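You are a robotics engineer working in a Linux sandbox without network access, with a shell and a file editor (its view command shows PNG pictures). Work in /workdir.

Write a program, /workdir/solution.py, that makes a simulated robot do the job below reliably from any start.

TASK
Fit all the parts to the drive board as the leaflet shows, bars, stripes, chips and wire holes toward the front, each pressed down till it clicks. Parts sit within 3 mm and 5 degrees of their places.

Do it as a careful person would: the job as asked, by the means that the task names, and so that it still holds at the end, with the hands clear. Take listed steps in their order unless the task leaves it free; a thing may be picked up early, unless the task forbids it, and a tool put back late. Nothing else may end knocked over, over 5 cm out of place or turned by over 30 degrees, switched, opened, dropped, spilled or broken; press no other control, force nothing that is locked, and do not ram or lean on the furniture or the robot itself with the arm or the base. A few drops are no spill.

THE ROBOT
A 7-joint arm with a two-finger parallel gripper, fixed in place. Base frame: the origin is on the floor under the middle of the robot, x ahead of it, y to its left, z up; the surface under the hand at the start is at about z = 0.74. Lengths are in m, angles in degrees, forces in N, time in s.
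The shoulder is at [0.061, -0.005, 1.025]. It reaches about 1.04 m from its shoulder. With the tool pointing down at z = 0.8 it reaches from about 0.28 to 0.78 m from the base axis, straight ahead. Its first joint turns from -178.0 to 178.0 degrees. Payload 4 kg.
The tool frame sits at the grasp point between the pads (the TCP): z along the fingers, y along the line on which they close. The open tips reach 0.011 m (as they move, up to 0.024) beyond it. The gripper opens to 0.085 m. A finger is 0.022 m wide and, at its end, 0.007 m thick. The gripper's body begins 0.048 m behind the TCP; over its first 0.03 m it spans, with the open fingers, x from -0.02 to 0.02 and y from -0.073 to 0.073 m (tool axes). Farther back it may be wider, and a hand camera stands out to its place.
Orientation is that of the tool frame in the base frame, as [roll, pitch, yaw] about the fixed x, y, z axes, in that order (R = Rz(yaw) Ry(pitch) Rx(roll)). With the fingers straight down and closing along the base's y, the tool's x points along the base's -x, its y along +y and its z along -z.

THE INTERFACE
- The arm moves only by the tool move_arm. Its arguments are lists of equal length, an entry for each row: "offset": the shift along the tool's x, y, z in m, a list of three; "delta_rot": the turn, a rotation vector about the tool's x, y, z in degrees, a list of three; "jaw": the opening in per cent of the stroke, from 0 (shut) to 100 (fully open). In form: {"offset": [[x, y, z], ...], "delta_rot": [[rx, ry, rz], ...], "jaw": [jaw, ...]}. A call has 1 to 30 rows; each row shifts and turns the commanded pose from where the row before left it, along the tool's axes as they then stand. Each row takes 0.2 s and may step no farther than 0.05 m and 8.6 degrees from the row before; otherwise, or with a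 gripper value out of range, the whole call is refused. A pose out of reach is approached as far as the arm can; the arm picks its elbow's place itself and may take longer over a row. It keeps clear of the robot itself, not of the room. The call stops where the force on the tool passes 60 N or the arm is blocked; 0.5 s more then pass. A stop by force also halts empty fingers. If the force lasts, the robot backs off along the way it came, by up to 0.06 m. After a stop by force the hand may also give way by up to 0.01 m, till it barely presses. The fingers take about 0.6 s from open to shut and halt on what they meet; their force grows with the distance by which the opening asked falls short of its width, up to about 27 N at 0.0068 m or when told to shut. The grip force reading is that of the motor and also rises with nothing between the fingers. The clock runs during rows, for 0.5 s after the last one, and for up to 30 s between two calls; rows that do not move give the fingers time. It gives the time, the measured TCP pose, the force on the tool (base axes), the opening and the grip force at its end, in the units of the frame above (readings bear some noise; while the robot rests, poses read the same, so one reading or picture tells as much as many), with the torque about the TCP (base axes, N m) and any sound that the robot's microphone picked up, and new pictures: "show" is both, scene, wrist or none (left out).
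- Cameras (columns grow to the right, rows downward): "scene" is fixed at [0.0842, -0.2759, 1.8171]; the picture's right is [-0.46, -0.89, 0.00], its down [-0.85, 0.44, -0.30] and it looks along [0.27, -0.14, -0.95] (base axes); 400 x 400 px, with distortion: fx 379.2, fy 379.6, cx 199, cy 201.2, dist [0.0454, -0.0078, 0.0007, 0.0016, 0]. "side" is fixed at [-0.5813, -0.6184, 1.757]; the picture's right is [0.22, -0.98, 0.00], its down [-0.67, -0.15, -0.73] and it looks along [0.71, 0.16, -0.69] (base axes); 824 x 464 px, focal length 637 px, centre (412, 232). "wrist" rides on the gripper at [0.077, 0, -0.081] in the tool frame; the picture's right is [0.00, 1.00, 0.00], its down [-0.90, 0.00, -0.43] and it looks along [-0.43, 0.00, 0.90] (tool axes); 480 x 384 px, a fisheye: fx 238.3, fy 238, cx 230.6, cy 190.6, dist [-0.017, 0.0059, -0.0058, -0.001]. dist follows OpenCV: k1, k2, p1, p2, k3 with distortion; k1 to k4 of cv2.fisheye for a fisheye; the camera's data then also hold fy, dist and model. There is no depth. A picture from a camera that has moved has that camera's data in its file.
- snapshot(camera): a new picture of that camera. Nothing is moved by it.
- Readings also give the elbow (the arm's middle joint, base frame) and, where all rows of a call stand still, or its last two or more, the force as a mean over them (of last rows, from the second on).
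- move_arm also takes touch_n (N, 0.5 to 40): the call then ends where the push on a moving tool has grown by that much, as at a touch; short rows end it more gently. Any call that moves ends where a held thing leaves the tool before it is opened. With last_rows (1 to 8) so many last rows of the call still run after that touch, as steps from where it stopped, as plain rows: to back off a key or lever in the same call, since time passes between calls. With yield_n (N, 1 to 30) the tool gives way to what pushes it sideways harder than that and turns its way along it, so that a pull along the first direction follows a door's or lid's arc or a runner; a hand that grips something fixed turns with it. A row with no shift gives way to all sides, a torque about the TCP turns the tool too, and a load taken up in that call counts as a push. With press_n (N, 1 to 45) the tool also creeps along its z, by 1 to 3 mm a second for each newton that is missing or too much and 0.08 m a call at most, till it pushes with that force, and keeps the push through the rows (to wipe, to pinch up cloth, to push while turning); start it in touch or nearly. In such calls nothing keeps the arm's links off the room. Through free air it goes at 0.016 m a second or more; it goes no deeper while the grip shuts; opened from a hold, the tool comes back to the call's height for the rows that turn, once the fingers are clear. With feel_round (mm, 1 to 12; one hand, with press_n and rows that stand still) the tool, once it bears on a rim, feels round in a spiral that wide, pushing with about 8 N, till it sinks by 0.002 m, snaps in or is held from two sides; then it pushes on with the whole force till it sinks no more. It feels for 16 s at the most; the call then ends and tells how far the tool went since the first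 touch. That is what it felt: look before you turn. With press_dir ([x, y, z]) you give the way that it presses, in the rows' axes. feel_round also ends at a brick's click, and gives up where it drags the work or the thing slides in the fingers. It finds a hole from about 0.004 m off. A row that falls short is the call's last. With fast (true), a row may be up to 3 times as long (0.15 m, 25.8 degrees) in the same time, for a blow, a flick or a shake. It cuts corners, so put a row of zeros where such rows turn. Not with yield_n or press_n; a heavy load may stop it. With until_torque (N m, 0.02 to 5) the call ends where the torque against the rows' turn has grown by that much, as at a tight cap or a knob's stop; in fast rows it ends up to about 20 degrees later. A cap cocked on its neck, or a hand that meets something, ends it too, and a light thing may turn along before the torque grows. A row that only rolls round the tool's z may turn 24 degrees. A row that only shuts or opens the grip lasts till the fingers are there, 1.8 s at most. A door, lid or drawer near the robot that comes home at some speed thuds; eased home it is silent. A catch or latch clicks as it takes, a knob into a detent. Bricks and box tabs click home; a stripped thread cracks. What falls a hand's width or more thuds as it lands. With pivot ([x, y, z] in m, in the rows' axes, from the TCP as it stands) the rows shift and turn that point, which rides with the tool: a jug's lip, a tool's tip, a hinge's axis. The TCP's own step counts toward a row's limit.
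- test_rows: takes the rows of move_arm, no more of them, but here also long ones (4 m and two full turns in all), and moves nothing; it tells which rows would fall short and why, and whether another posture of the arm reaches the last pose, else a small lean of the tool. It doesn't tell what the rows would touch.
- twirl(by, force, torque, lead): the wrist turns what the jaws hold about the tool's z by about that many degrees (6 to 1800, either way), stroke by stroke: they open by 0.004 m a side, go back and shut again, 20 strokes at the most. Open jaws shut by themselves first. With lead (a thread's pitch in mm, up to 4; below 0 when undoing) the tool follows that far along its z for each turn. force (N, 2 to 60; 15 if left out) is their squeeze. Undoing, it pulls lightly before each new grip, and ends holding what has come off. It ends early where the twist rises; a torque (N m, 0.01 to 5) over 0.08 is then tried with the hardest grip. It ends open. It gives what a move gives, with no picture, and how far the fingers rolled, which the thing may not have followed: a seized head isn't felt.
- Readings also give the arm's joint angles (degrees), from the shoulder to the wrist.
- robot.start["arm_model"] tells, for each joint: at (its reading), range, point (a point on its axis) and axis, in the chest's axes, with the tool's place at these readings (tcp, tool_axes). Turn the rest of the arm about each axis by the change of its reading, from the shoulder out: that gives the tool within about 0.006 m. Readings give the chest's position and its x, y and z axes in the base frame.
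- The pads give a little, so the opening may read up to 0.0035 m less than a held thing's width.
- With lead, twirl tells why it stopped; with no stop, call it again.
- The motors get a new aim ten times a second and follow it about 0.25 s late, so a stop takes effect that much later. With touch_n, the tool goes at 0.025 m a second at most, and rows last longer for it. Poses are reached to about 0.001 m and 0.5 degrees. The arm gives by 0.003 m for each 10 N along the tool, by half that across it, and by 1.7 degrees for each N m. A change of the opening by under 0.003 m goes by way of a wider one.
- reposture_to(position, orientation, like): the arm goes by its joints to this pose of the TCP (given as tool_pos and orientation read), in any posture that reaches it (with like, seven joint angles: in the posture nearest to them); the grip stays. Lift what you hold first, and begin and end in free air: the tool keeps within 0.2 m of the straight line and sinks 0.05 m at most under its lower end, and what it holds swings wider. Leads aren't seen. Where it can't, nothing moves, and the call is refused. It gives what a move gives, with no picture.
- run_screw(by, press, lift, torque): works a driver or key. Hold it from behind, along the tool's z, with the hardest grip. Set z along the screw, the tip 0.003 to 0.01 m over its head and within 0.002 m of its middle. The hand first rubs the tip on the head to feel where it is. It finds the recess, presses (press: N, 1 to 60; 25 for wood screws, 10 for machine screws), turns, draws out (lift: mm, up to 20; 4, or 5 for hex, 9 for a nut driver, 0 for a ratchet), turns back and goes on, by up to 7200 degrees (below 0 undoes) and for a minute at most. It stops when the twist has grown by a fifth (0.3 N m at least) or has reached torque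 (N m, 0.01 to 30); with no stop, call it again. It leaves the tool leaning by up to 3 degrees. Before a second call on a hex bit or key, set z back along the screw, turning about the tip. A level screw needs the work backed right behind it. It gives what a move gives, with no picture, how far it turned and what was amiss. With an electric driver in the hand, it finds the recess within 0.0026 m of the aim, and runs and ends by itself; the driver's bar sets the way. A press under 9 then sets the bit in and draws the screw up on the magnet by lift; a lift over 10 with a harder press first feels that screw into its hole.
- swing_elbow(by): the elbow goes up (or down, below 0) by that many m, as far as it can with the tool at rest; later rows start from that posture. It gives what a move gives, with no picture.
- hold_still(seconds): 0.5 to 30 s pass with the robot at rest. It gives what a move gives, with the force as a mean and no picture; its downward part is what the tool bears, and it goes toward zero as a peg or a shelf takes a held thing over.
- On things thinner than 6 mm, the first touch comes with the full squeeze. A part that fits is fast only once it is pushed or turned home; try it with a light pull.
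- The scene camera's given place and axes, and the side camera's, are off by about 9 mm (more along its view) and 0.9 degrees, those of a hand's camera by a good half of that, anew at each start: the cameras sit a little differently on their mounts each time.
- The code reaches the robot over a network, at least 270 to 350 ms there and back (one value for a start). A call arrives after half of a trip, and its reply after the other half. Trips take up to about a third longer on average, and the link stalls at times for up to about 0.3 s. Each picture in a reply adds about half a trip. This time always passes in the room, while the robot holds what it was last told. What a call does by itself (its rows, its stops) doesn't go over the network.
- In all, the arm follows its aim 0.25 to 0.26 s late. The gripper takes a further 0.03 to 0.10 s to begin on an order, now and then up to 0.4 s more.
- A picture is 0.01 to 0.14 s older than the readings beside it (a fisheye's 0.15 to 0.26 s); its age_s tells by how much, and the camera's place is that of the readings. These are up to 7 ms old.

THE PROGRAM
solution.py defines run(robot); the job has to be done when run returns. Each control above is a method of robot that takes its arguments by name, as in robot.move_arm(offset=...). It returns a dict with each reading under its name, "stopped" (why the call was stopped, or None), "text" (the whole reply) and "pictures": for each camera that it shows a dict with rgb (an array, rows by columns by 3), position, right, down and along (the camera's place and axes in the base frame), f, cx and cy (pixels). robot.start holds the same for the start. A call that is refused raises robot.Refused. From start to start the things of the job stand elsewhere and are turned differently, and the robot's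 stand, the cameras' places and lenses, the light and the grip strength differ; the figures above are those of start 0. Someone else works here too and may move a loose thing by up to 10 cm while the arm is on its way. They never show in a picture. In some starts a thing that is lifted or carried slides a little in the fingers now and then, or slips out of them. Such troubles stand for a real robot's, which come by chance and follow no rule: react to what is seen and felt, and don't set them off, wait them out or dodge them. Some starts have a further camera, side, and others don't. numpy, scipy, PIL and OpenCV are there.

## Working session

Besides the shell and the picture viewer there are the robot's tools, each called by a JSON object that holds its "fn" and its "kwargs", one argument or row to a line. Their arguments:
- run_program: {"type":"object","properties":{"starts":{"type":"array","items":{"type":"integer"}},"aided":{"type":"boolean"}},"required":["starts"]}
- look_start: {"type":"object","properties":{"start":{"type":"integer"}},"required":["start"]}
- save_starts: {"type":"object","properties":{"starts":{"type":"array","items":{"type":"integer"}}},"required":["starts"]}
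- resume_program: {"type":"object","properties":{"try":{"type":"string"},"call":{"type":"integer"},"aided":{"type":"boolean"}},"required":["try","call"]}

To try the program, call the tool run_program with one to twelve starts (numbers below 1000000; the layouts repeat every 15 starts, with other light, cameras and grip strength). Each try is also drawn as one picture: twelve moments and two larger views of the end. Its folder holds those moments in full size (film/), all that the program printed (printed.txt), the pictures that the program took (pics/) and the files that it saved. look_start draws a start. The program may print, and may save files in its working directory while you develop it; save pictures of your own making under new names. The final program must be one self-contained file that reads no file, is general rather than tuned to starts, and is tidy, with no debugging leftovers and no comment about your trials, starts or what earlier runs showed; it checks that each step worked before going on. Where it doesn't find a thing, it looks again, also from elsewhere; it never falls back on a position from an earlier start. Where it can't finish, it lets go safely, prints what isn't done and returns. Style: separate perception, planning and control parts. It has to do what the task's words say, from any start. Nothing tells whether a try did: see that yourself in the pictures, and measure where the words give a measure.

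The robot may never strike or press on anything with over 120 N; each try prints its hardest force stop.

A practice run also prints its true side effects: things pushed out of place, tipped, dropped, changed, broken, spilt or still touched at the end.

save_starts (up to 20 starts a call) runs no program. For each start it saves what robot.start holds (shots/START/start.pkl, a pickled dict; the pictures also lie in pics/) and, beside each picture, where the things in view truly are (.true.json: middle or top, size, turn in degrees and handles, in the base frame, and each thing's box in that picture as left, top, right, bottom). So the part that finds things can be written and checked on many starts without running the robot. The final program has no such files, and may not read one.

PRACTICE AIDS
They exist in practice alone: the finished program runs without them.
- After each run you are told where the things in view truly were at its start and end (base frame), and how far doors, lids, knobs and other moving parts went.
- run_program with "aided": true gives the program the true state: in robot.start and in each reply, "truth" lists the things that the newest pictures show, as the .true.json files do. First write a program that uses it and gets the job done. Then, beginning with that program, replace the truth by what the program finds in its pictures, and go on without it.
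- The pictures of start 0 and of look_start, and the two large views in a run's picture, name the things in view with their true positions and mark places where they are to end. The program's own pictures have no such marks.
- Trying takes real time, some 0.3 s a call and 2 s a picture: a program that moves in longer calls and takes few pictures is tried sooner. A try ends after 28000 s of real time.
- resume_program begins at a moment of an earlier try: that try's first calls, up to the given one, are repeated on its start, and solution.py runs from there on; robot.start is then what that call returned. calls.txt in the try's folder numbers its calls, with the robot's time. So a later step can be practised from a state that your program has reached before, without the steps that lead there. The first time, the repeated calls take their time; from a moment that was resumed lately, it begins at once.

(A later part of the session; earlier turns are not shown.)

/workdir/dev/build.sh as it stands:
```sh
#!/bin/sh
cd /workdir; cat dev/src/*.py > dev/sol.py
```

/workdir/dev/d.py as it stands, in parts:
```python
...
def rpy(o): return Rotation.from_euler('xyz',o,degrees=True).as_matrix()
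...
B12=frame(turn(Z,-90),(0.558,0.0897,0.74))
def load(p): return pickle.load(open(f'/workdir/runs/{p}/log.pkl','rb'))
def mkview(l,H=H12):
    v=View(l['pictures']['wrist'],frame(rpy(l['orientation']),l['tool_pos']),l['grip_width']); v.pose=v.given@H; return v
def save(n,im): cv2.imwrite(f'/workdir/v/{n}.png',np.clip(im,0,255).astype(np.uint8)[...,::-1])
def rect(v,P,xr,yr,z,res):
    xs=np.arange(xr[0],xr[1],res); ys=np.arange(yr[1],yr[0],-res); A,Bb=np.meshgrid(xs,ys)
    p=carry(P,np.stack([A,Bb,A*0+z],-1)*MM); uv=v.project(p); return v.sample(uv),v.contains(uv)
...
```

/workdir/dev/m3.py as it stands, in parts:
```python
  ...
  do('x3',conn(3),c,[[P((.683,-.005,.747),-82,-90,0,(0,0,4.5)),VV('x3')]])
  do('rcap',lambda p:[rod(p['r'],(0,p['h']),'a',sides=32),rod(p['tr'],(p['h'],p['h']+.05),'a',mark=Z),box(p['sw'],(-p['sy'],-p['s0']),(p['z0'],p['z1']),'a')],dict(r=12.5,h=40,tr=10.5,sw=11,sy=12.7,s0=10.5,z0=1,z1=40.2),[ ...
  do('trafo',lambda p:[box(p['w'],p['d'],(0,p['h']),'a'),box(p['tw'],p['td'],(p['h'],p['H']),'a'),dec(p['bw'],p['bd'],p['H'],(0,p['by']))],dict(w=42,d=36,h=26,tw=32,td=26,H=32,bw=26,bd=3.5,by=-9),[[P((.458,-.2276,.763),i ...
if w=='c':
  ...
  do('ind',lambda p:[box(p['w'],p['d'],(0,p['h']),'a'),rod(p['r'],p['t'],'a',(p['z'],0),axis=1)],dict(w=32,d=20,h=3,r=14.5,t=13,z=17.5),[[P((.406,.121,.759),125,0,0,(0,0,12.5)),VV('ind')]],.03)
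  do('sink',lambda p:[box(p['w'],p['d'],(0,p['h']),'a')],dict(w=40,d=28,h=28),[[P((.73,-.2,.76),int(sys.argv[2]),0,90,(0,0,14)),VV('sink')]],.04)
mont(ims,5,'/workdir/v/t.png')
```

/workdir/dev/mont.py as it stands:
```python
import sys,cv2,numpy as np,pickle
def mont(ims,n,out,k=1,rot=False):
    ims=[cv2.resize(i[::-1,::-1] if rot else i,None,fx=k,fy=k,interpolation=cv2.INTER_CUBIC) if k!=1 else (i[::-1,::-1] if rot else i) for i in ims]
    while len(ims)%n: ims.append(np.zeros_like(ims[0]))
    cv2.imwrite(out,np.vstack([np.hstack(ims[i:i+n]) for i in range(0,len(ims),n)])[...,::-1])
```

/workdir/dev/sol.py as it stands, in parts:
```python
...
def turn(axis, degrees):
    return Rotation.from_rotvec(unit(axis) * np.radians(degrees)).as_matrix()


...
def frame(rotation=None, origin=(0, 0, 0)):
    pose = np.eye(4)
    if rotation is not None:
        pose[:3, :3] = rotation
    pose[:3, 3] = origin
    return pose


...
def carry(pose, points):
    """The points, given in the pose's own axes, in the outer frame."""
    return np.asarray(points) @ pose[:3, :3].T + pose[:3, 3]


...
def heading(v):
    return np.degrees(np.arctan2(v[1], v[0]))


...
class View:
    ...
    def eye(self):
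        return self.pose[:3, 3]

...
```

View /workdir/v/t.png

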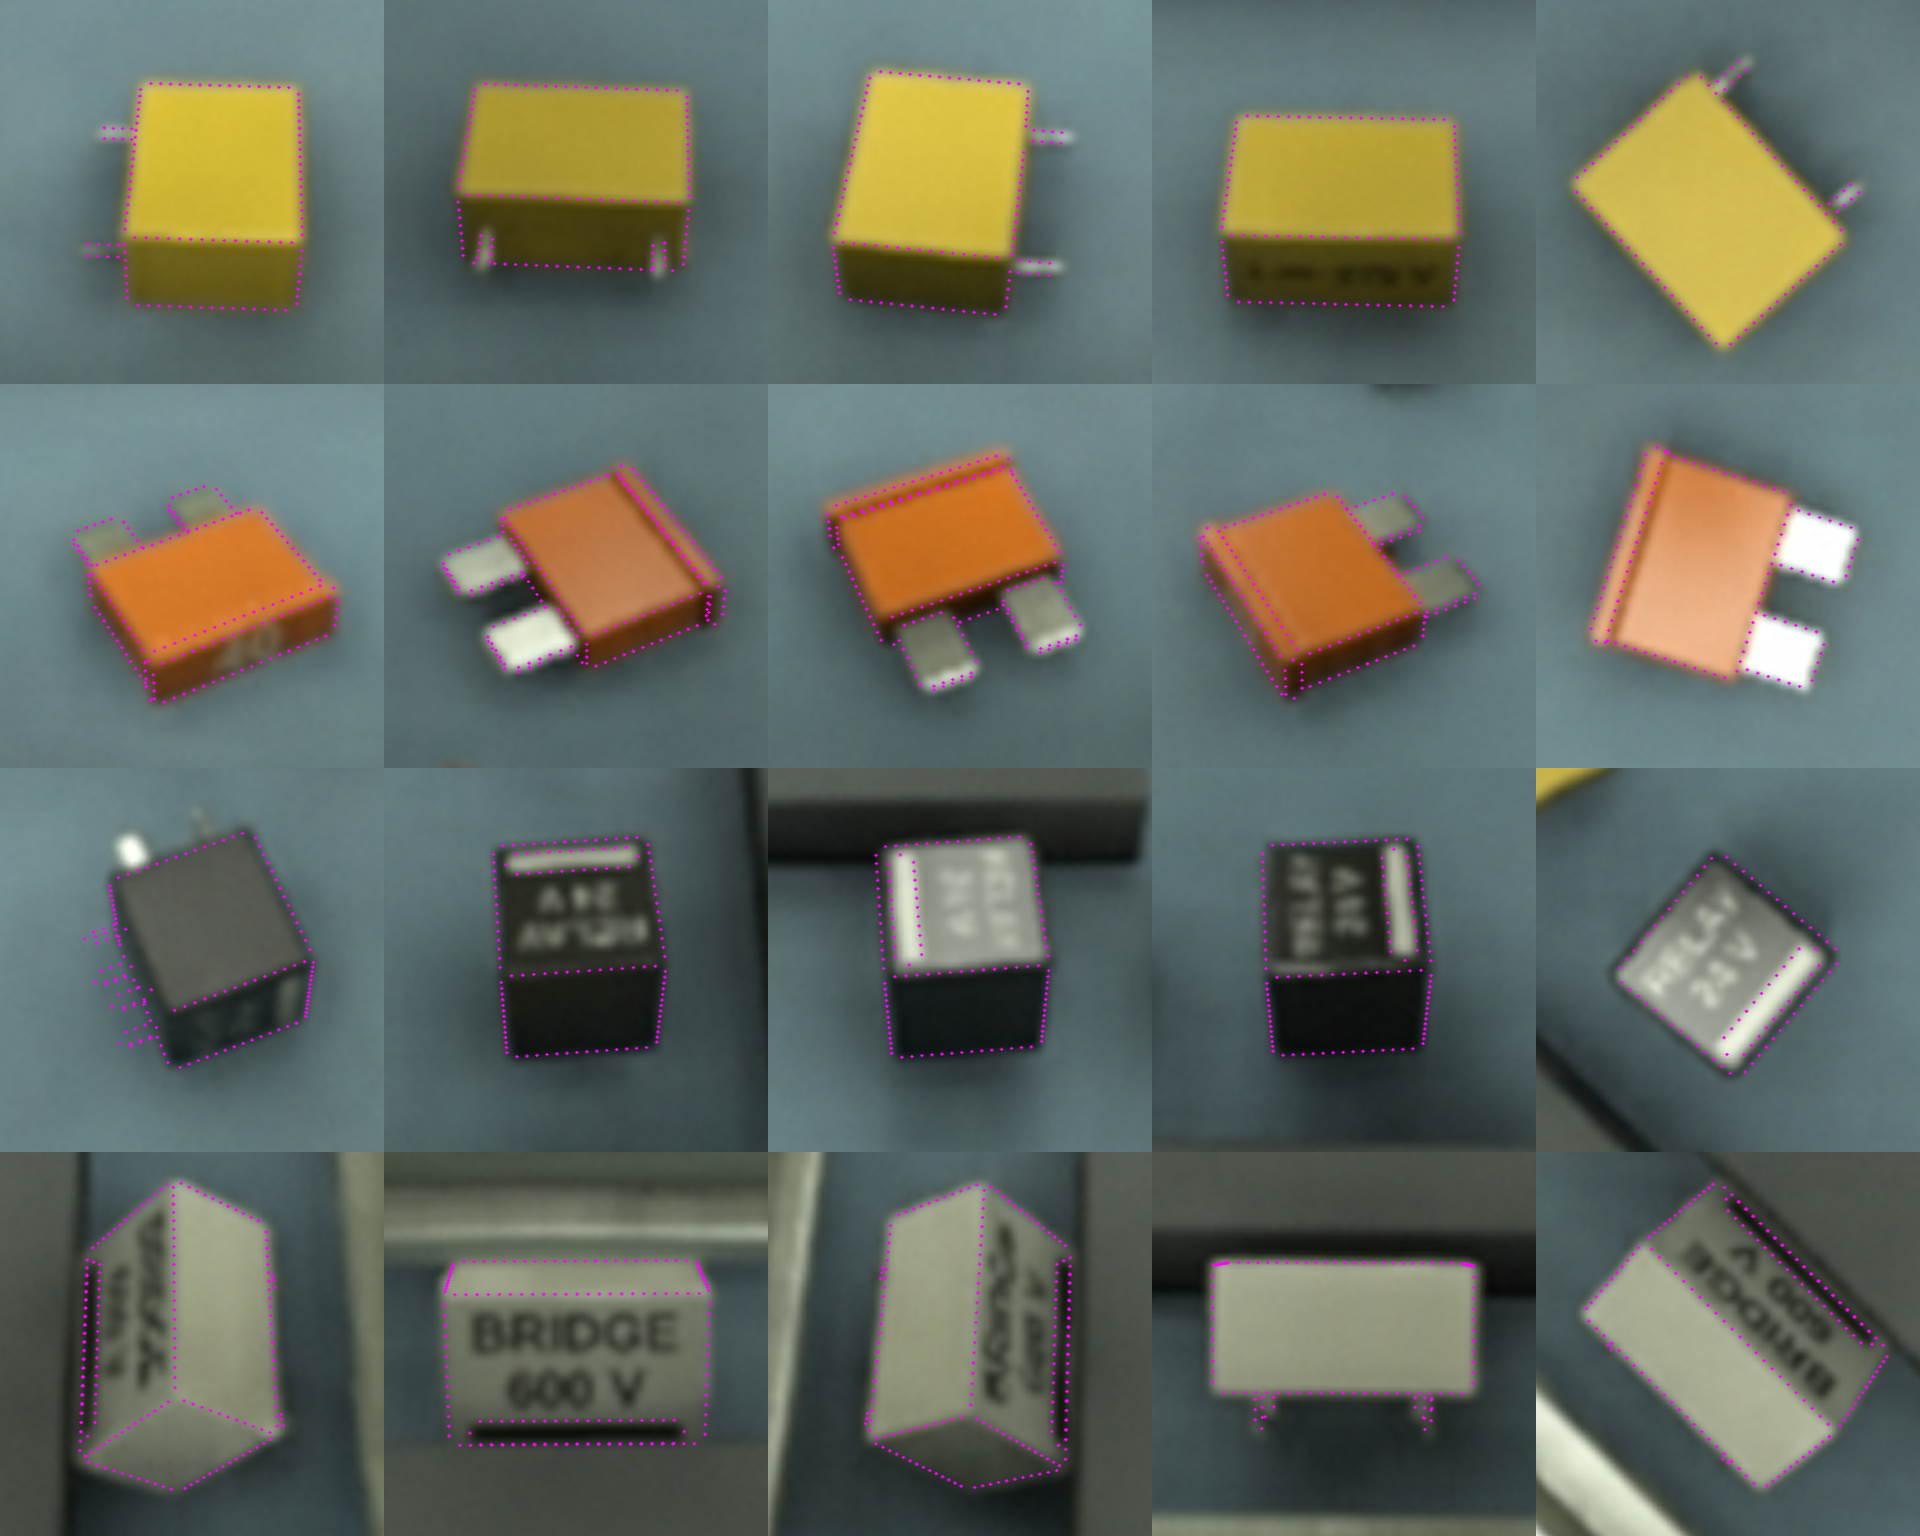

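```bash
cd /workdir/dev && python3 - <<'EOF'
from meas import *
L=load('006_start12')
for t,c in [('rcap',(0.4216,-0.280,0.787)),('trafo',(0.458,-0.2276,0.78)),('sink',(0.73,-0.2,0.78))]:
    vs=[mkview(l) for l in L if l['tag']==t]
    v=vs[-1]; save('r_'+t,rect(v,frame(None,c),(-35,35),(-35,35),0,0.14)[0])
mont([cv2.imread(f'/workdir/v/r_{t}.png')[...,::-1] for t in('rcap','trafo','sink')],3,'/workdir/v/t.png')
EOF
```

```text
(no output)
```

View /workdir/v/t.png

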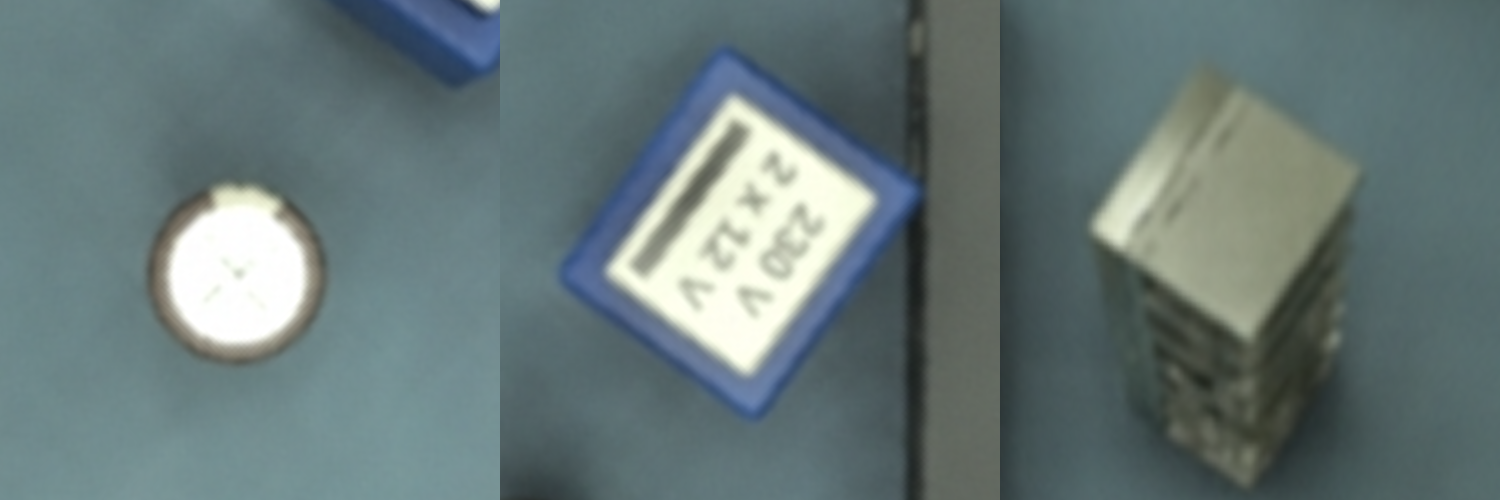

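```bash
cd /workdir/dev && sed -i 's/P((.458,-.2276,.763)/P((.456,-.2256,.763)/; s/P((.4216,-.280,.767)/P((.420,-.283,.767)/; s/P((.73,-.2,.76)/P((.727,-.195,.76)/' m3.py && python3 m3.py b 173 -127 && cp ../v/t.png ../v/u.png && python3 m3.py c -33
```

```text
x4 rms px 0.24 n 1027 bias 0.57 w=1.84 d=14.61 h=16.47 tw=4.16(±0.2) td=7.81(±0.2) l=7.07(±0.2) ty=-0.01 hw=4.93(±0.2) h0=2.87(±0.2) h1=9.35(±0.2) r=1.87(±2.0) sh=0.26(±2.0) sy=0.74(±2.0)
   zmin -0.70 axis z [-0.003 -0.006  1.   ]
x3 rms px 0.25 n 624 bias 0.34 w=1.69 d=14.45(±0.2) h=16.26 tw=4.70(±0.2) td=5.84(±0.2) l=8.26 ty=-0.18(±0.2) hw=4.47 h0=4.01 h1=9.84 r=2.50(±2.0) sh=0.50(±2.0) sy=1.00(±2.0)
   zmin -1.34 axis z [ 0.011 -1.     0.025]
rcap rms px 0.25 n 1222 bias 0.82 r=12.48 h=40.37 tr=9.62 sw=10.40 sy=11.70 s0=11.59 z0=-0.26(±0.3) z1=40.59(±0.2)
   zmin 4.44 axis z [-0.  0.  1.]
trafo rms px 0.35 n 2182 bias 1.37 w=42.71 d=37.17 h=23.00 tw=30.79 td=24.87 H=31.22 bw=26.69(±0.2) bd=3.92 by=-8.58
   zmin 6.63 axis z [-0.003  0.001  1.   ]
card rms px 0.39 n 1077 bias 0.64 w=40.49 d=0.08 h=42.54(±0.2) c0=-14.05 c1=1.83 ct=3.25 cz0=9.60(±0.2) cz1=29.02(±0.3) x0=6.26(±0.2) x1=16.17(±0.2) xt=3.55 xz0=11.82(±0.3) xz1=17.95(±0.3)
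   zmin 14.44 axis z [-0.003  0.061  0.998]
ind rms px 0.33 n 1239 bias -0.82 w=32.28 d=20.75 h=0.09 r=13.58 t=10.71 z=15.31
   zmin 6.22 axis z [ 0.006 -0.004  1.   ]
sink rms px 0.34 n 669 bias 1.02 w=39.81(±0.2) d=28.89 h=27.80
   zmin -2.18 axis z [-1.    -0.001  0.006]
```

View /workdir/v/u.png

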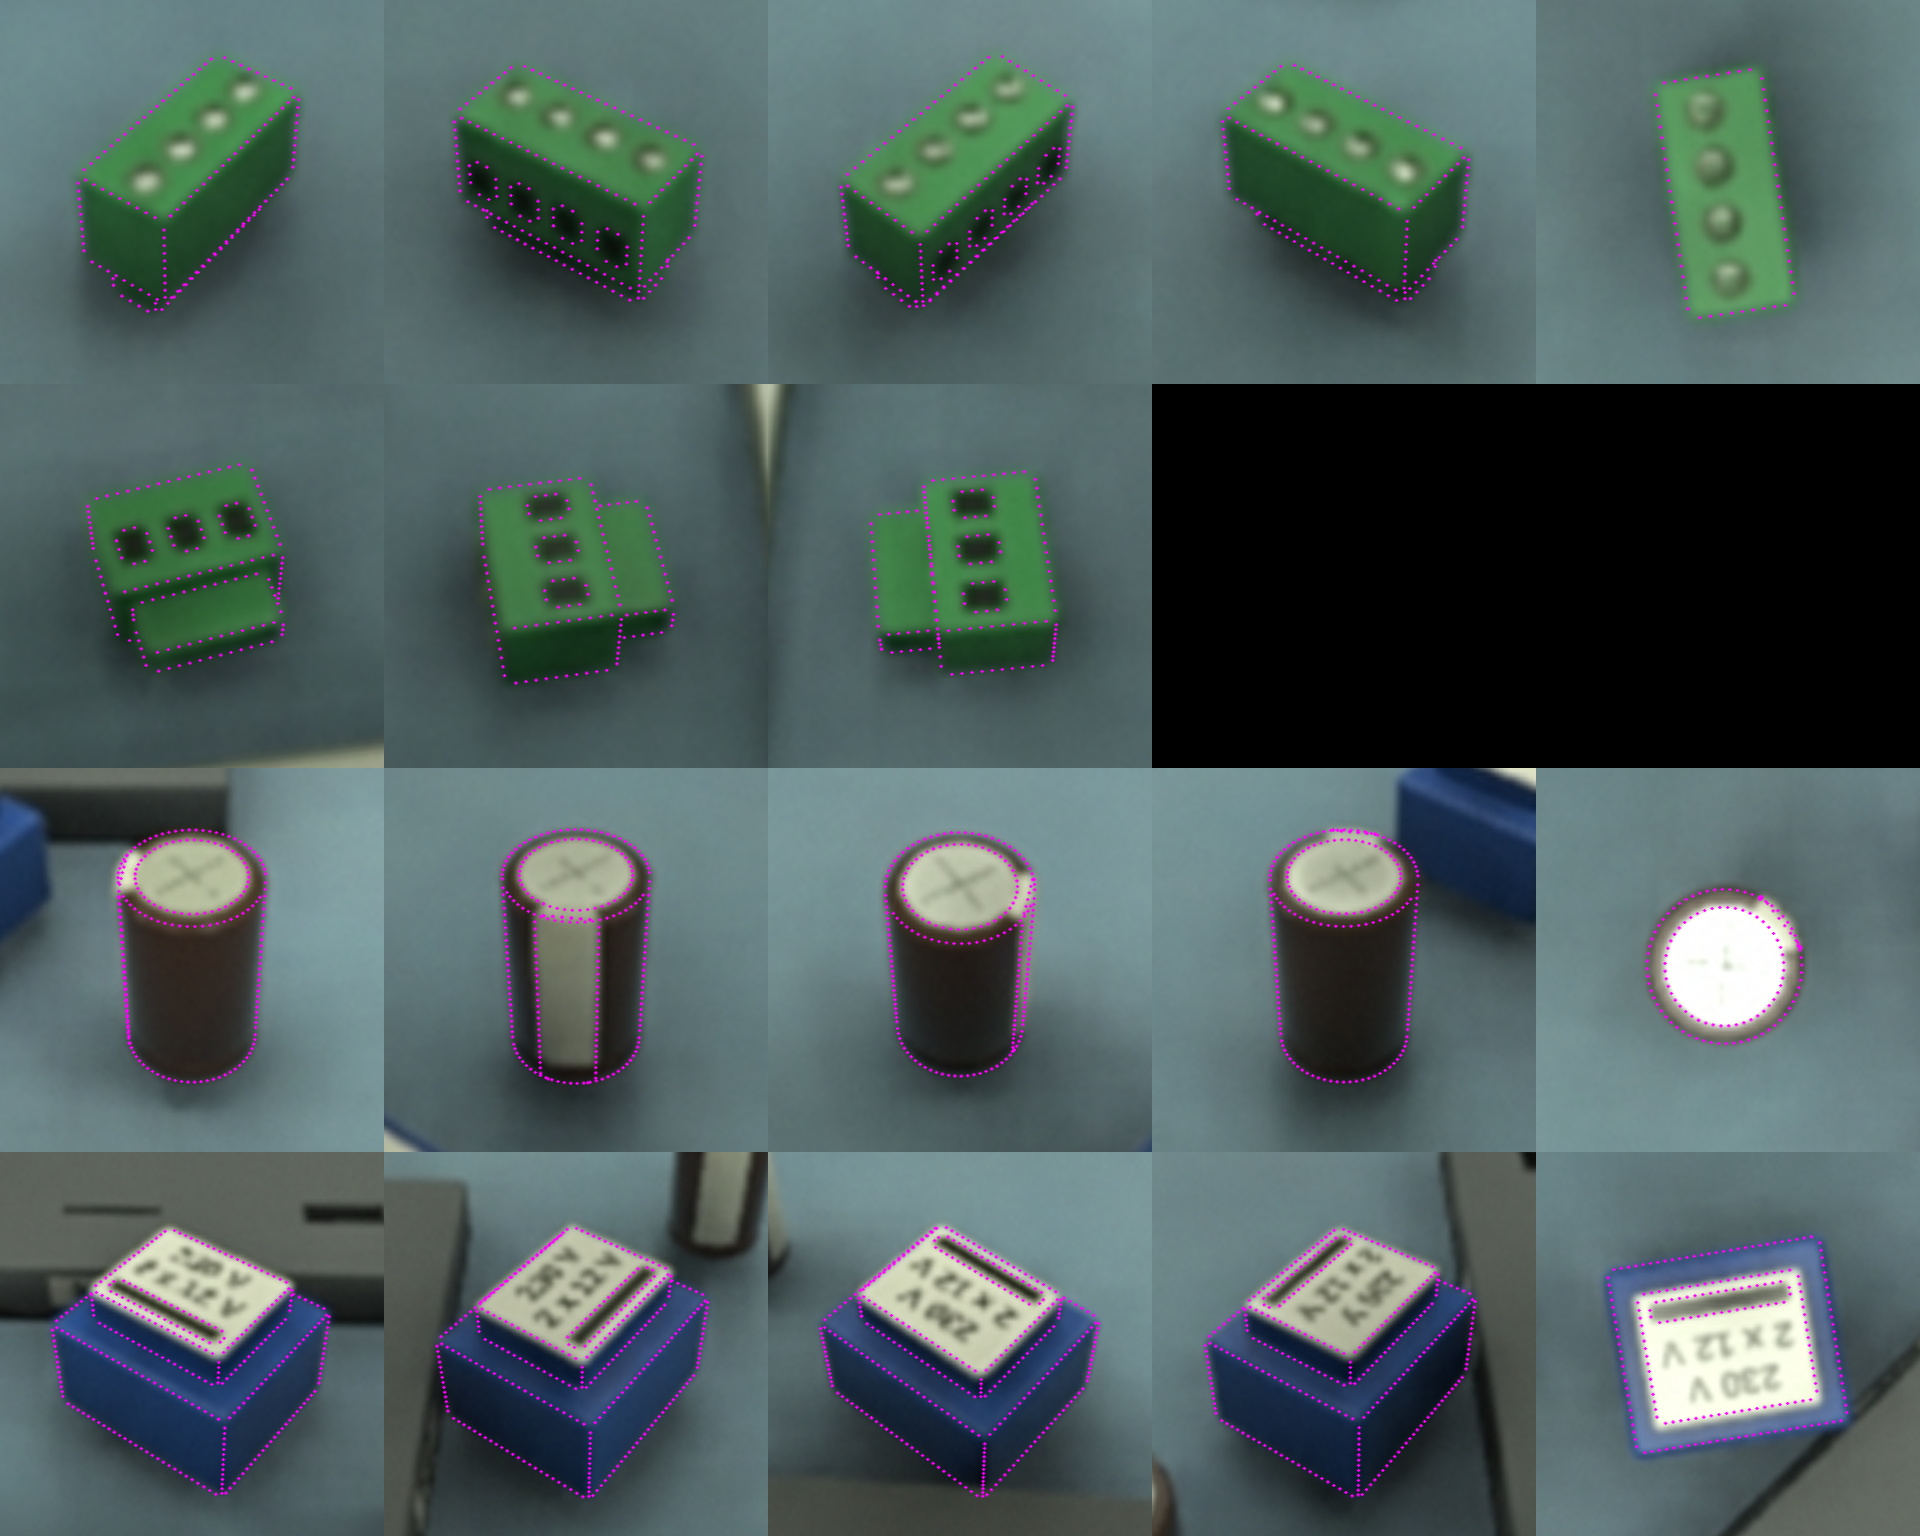

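View /workdir/v/t.png

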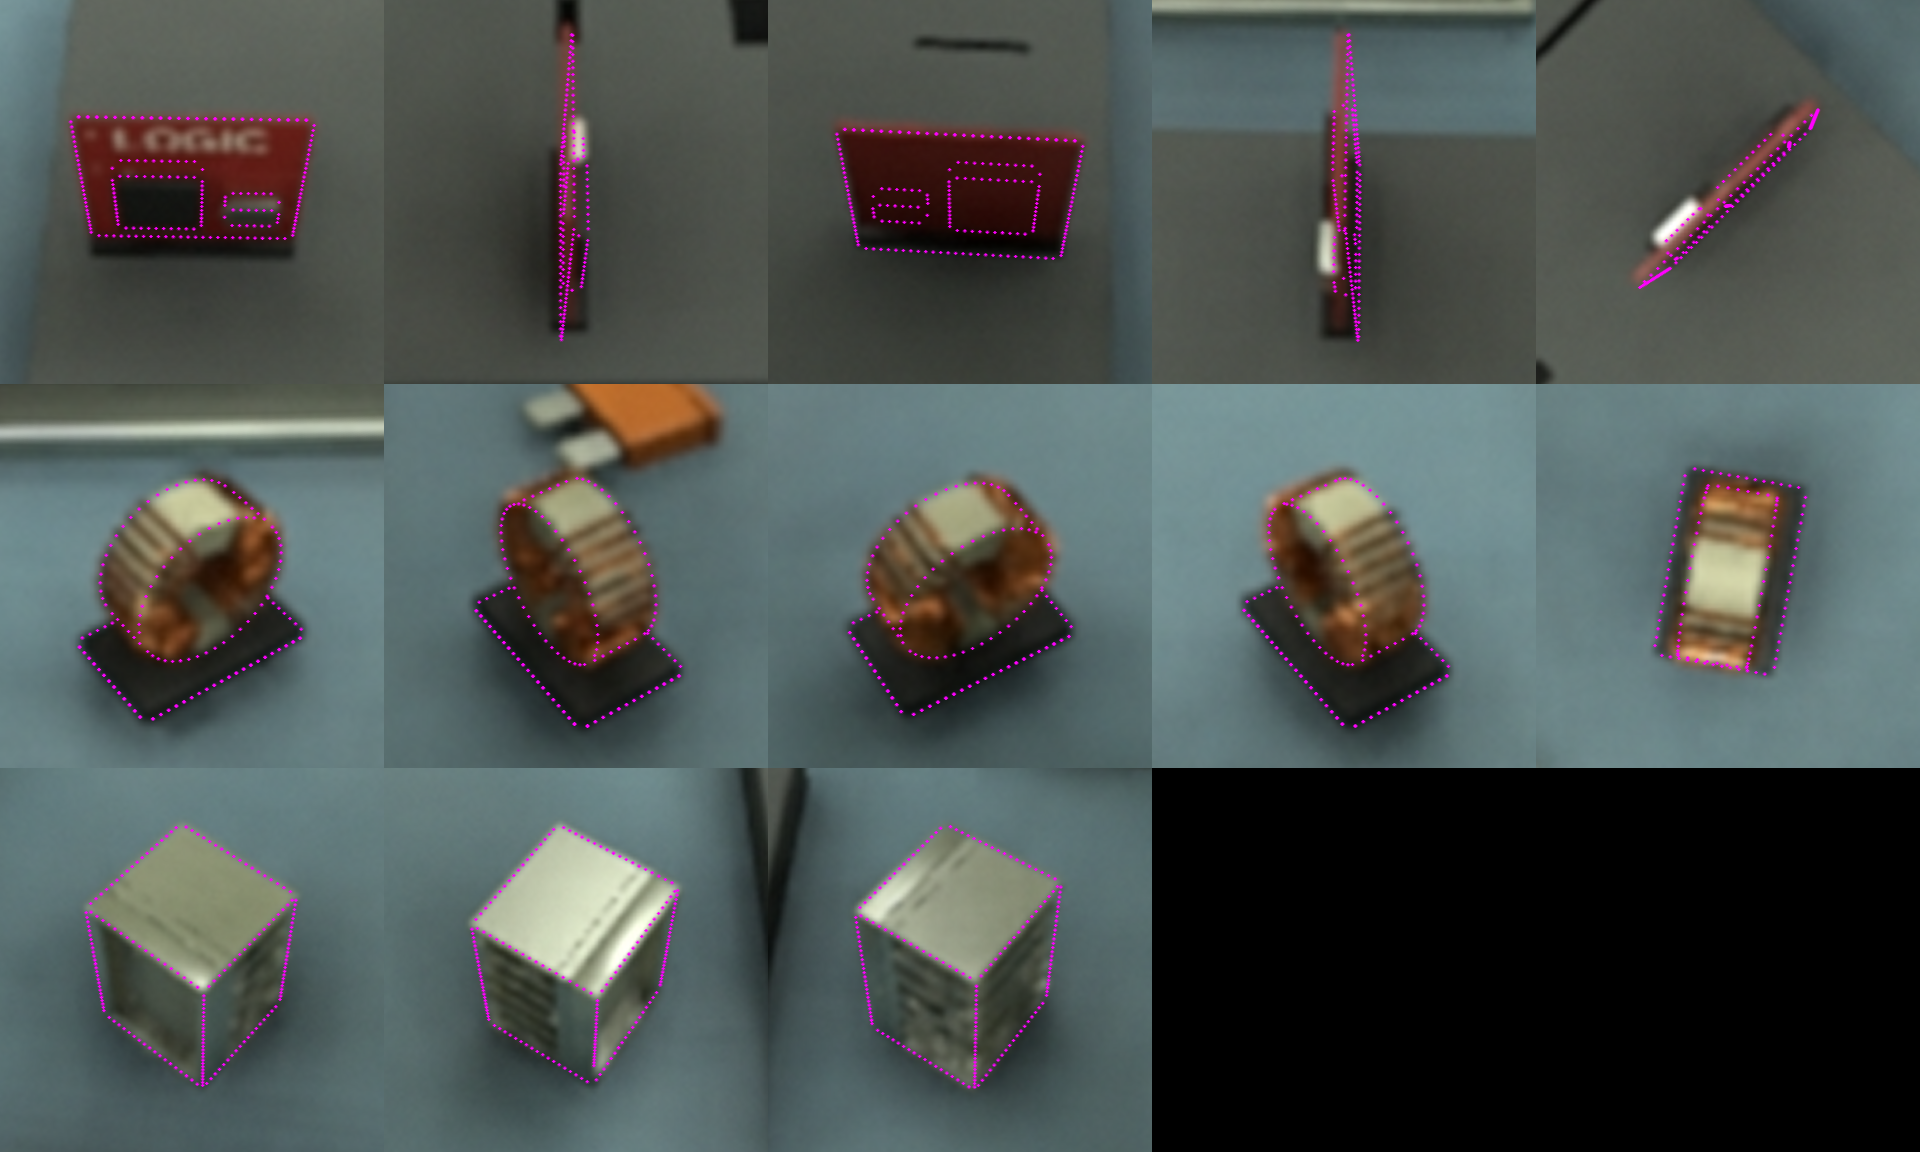

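```bash
cd /workdir/dev
python3 - <<'EOF'
from d import *
for i in range(15):
    s=pickle.load(open(f'../shots/{i}/start.pkl','rb'))
    if i==0:
        print([k for k in s]); print(s['arm_model'])
    m=s['arm_model']
    print(i,s['chest position'],np.round(heading(s['chest axes'][0]),1),s['tool_pos'],s['orientation'],s['joint angles'],list(s['pictures']))
EOF
```

```text
['stopped', 'text', 't', 'tool_pos', 'orientation', 'force', 'wrist_torque', 'grip_width', 'gripper_force', 'joint angles', 'elbow', 'chest position', 'chest axes', 'pictures', 'arm_model']
{'at': [6.23, 14.59, 32.74, 91.53, -8.06, 76.26, -152.41], 'range': [[-175.0, 175.0], [-126.0, 126.0], [-175.0, 175.0], [2.0, 145.0], [-175.0, 175.0], [-117.0, 117.0], [-175.0, 175.0]], 'point': [[0.06, 0.0, -0.1284], [0.0606, -0.0053, 0.0], [0.1139, -0.0059, 0.2036], [0.1694, 0.0055, 0.4063], [0.3515, -0.0826, 0.3559], [0.4428, -0.1301, 0.3307], [0.4429, -0.1299, 0.1633]], 'axis': [[0.0, 0.0, 1.0], [-0.1085, 0.9941, 0.0], [-0.2504, -0.0273, -0.9678], [0.4291, 0.8929, -0.1362], [-0.8609, 0.4499, 0.2377], [0.4632, 0.8863, -0.0001], [0.0001, 0.0, 1.0]], 'slides': [False, False, False, False, False, False, False], 'tcp': [0.4428, -0.1299, 0.0212], 'tool_axes': [[-1.0, 0.0001, 0.0001], [0.0001, 1.0, 0.0], [-0.0001, 0.0, -1.0]]}
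0 [0.0, -0.0, 1.0247] -0.0 [0.4429, -0.1299, 1.0461] [-180.0, 0.0, 180.0] [6.2, 14.6, 32.7, 91.5, -8.1, 76.3, -152.4] ['scene', 'wrist', 'side']
1 [-0.0, -0.0, 1.0248] -0.0 [0.3033, -0.3456, 1.0845] [180.0, 0.0, 180.0] [-55.0, 15.2, 0.0, 81.5, 0.0, 83.3, -125.0] ['scene', 'wrist', 'side']
2 [-0.0001, -0.0, 1.0247] -0.0 [0.4408, -0.1347, 1.0618] [180.0, 0.0, -180.0] [4.4, 13.9, 31.2, 89.2, -7.3, 78.9, -152.5] ['scene', 'wrist', 'side']
3 [0.0001, -0.0001, 1.025] -0.0 [0.2072, -0.4102, 1.0895] [-180.0, 0.0, -180.0] [-55.3, 17.2, 21.5, 78.7, -6.2, 85.2, -103.6] ['scene', 'wrist', 'side']
4 [0.0002, 0.0, 1.0248] -0.0 [0.062, -0.4555, 1.0318] [180.0, 0.0, -180.0] [-89.9, 21.0, 0.0, 83.1, 0.0, 76.0, -90.1] ['scene', 'wrist', 'side']
5 [-0.0, 0.0002, 1.0247] -0.0 [0.4682, -0.0938, 1.0823] [-180.0, 0.0, -180.0] [9.6, 15.5, 30.9, 83.4, -7.9, 83.3, -158.8] ['scene', 'wrist', 'side']
6 [-0.0001, -0.0, 1.0248] 0.0 [0.3355, -0.3145, 1.0804] [180.0, 0.0, 180.0] [-49.1, 14.7, -0.2, 83.0, 0.1, 82.3, -131.1] ['scene', 'wrist', 'side']
7 [0.0, -0.0, 1.0248] 0.0 [0.4336, -0.1531, 1.0614] [180.0, 0.0, 180.0] [-3.8, 13.4, 24.1, 89.2, -5.5, 78.6, -151.5] ['scene', 'wrist', 'side']
8 [0.0001, -0.0001, 1.0247] -0.0 [0.4529, -0.08, 1.0663] [180.0, 0.0, 180.0] [5.8, 12.8, 22.3, 88.9, -4.9, 79.3, -163.0] ['scene', 'wrist', 'side']
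9 [-0.0002, 0.0, 1.0249] 0.0 [0.4632, 0.2844, 1.031] [180.0, 0.0, -180.0] [27.5, 26.8, -12.3, 75.0, 5.6, 78.7, 140.4] ['scene', 'wrist', 'side']
10 [-0.0002, 0.0001, 1.0248] 0.0 [0.5357, 0.016, 0.9997] [-180.0, 0.0, -180.0] [-36.8, 48.5, -81.5, 81.6, 47.8, 89.2, 138.7] ['scene', 'wrist', 'side']
11 [0.0001, 0.0001, 1.0249] -0.0 [0.3095, -0.3398, 1.082] [180.0, 0.0, -180.0] [-53.9, 15.1, -0.1, 82.1, 0.0, 82.8, -126.2] ['scene', 'wrist', 'side']
12 [-0.0, -0.0, 1.0247] 0.0 [0.4413, 0.1294, 1.0624] [180.0, 0.0, -180.0] [-24.5, 24.0, -63.8, 87.1, 21.6, 82.3, 139.8] ['scene', 'wrist', 'side']
13 [-0.0, -0.0, 1.0248] 0.0 [0.4572, -0.0496, 1.0387] [180.0, 0.0, 180.0] [120.6, -47.8, 78.5, 94.0, 46.9, 95.8, 138.7] ['scene', 'wrist', 'side']
14 [-0.0, -0.0001, 1.0249] 0.0 [0.3865, -0.2491, 1.0155] [180.0, 0.0, -180.0] [-23.2, 15.9, 18.8, 94.3, -5.4, 70.8, -136.8] ['scene', 'wrist', 'side']
```

```bash
cd /workdir/dev && python3 - <<'EOF'
from d import *
def joint(axis,point,deg):
    R=turn(axis,deg); return frame(R,point-R@point)
for i in (0,13):
    s=pickle.load(open(f'../shots/{i}/start.pkl','rb')); m=s['arm_model']
    T=np.eye(4); A=np.array(m['axis']);P=np.array(m['point'])
    for k in range(7):
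        print(k,T[:3,:3]@A[k],carry(T,P[k]))
        T=T@joint(A[k],P[k],-m['at'][k])
    print(T@frame(np.array(m['tool_axes']).T,m['tcp']))
    print(rpy(s['orientation']),s['elbow'])
EOF
```

```text
0 [0. 0. 1.] [ 0.06   0.    -0.128]
1 [0. 1. 0.] [ 0.06  -0.005  0.   ]
2 [ 0.  0. -1.] [ 0.06  -0.012  0.21 ]
3 [0. 1. 0.] [ 0.06  -0.005  0.421]
4 [-0. -0. -1.] [0.06  0.001 0.629]
5 [0. 1. 0.] [0.06  0.001 0.735]
6 [ 0. -0. -1.] [0.06  0.001 0.902]
[[-1.    -0.    -0.     0.06 ]
 [ 0.    -1.     0.     0.001]
 [-0.     0.     1.     1.045]
 [ 0.     0.     0.     1.   ]]
[[-1.  0. -0.]
 [ 0.  1. -0.]
 [ 0. -0. -1.]] [0.1675, 0.0037, 1.4304]
0 [0. 0. 1.] [ 0.06   0.    -0.128]
1 [-0.  1.  0.] [ 0.06  -0.005  0.   ]
2 [ 0.  0. -1.] [ 0.06  -0.012  0.21 ]
3 [-0.  1. -0.] [ 0.06  -0.005  0.421]
4 [ 0.  0. -1.] [0.06  0.001 0.629]
5 [-0.  1. -0.] [0.06  0.001 0.735]
6 [ 0. -0. -1.] [0.06  0.001 0.903]
[[-1.     0.    -0.     0.06 ]
 [-0.    -1.     0.     0.001]
 [-0.     0.     1.     1.045]
 [ 0.     0.     0.     1.   ]]
[[-1.  0.  0.]
 [ 0.  1.  0.]
 [ 0.  0. -1.]] [0.2278, -0.2627, 1.3117]
```

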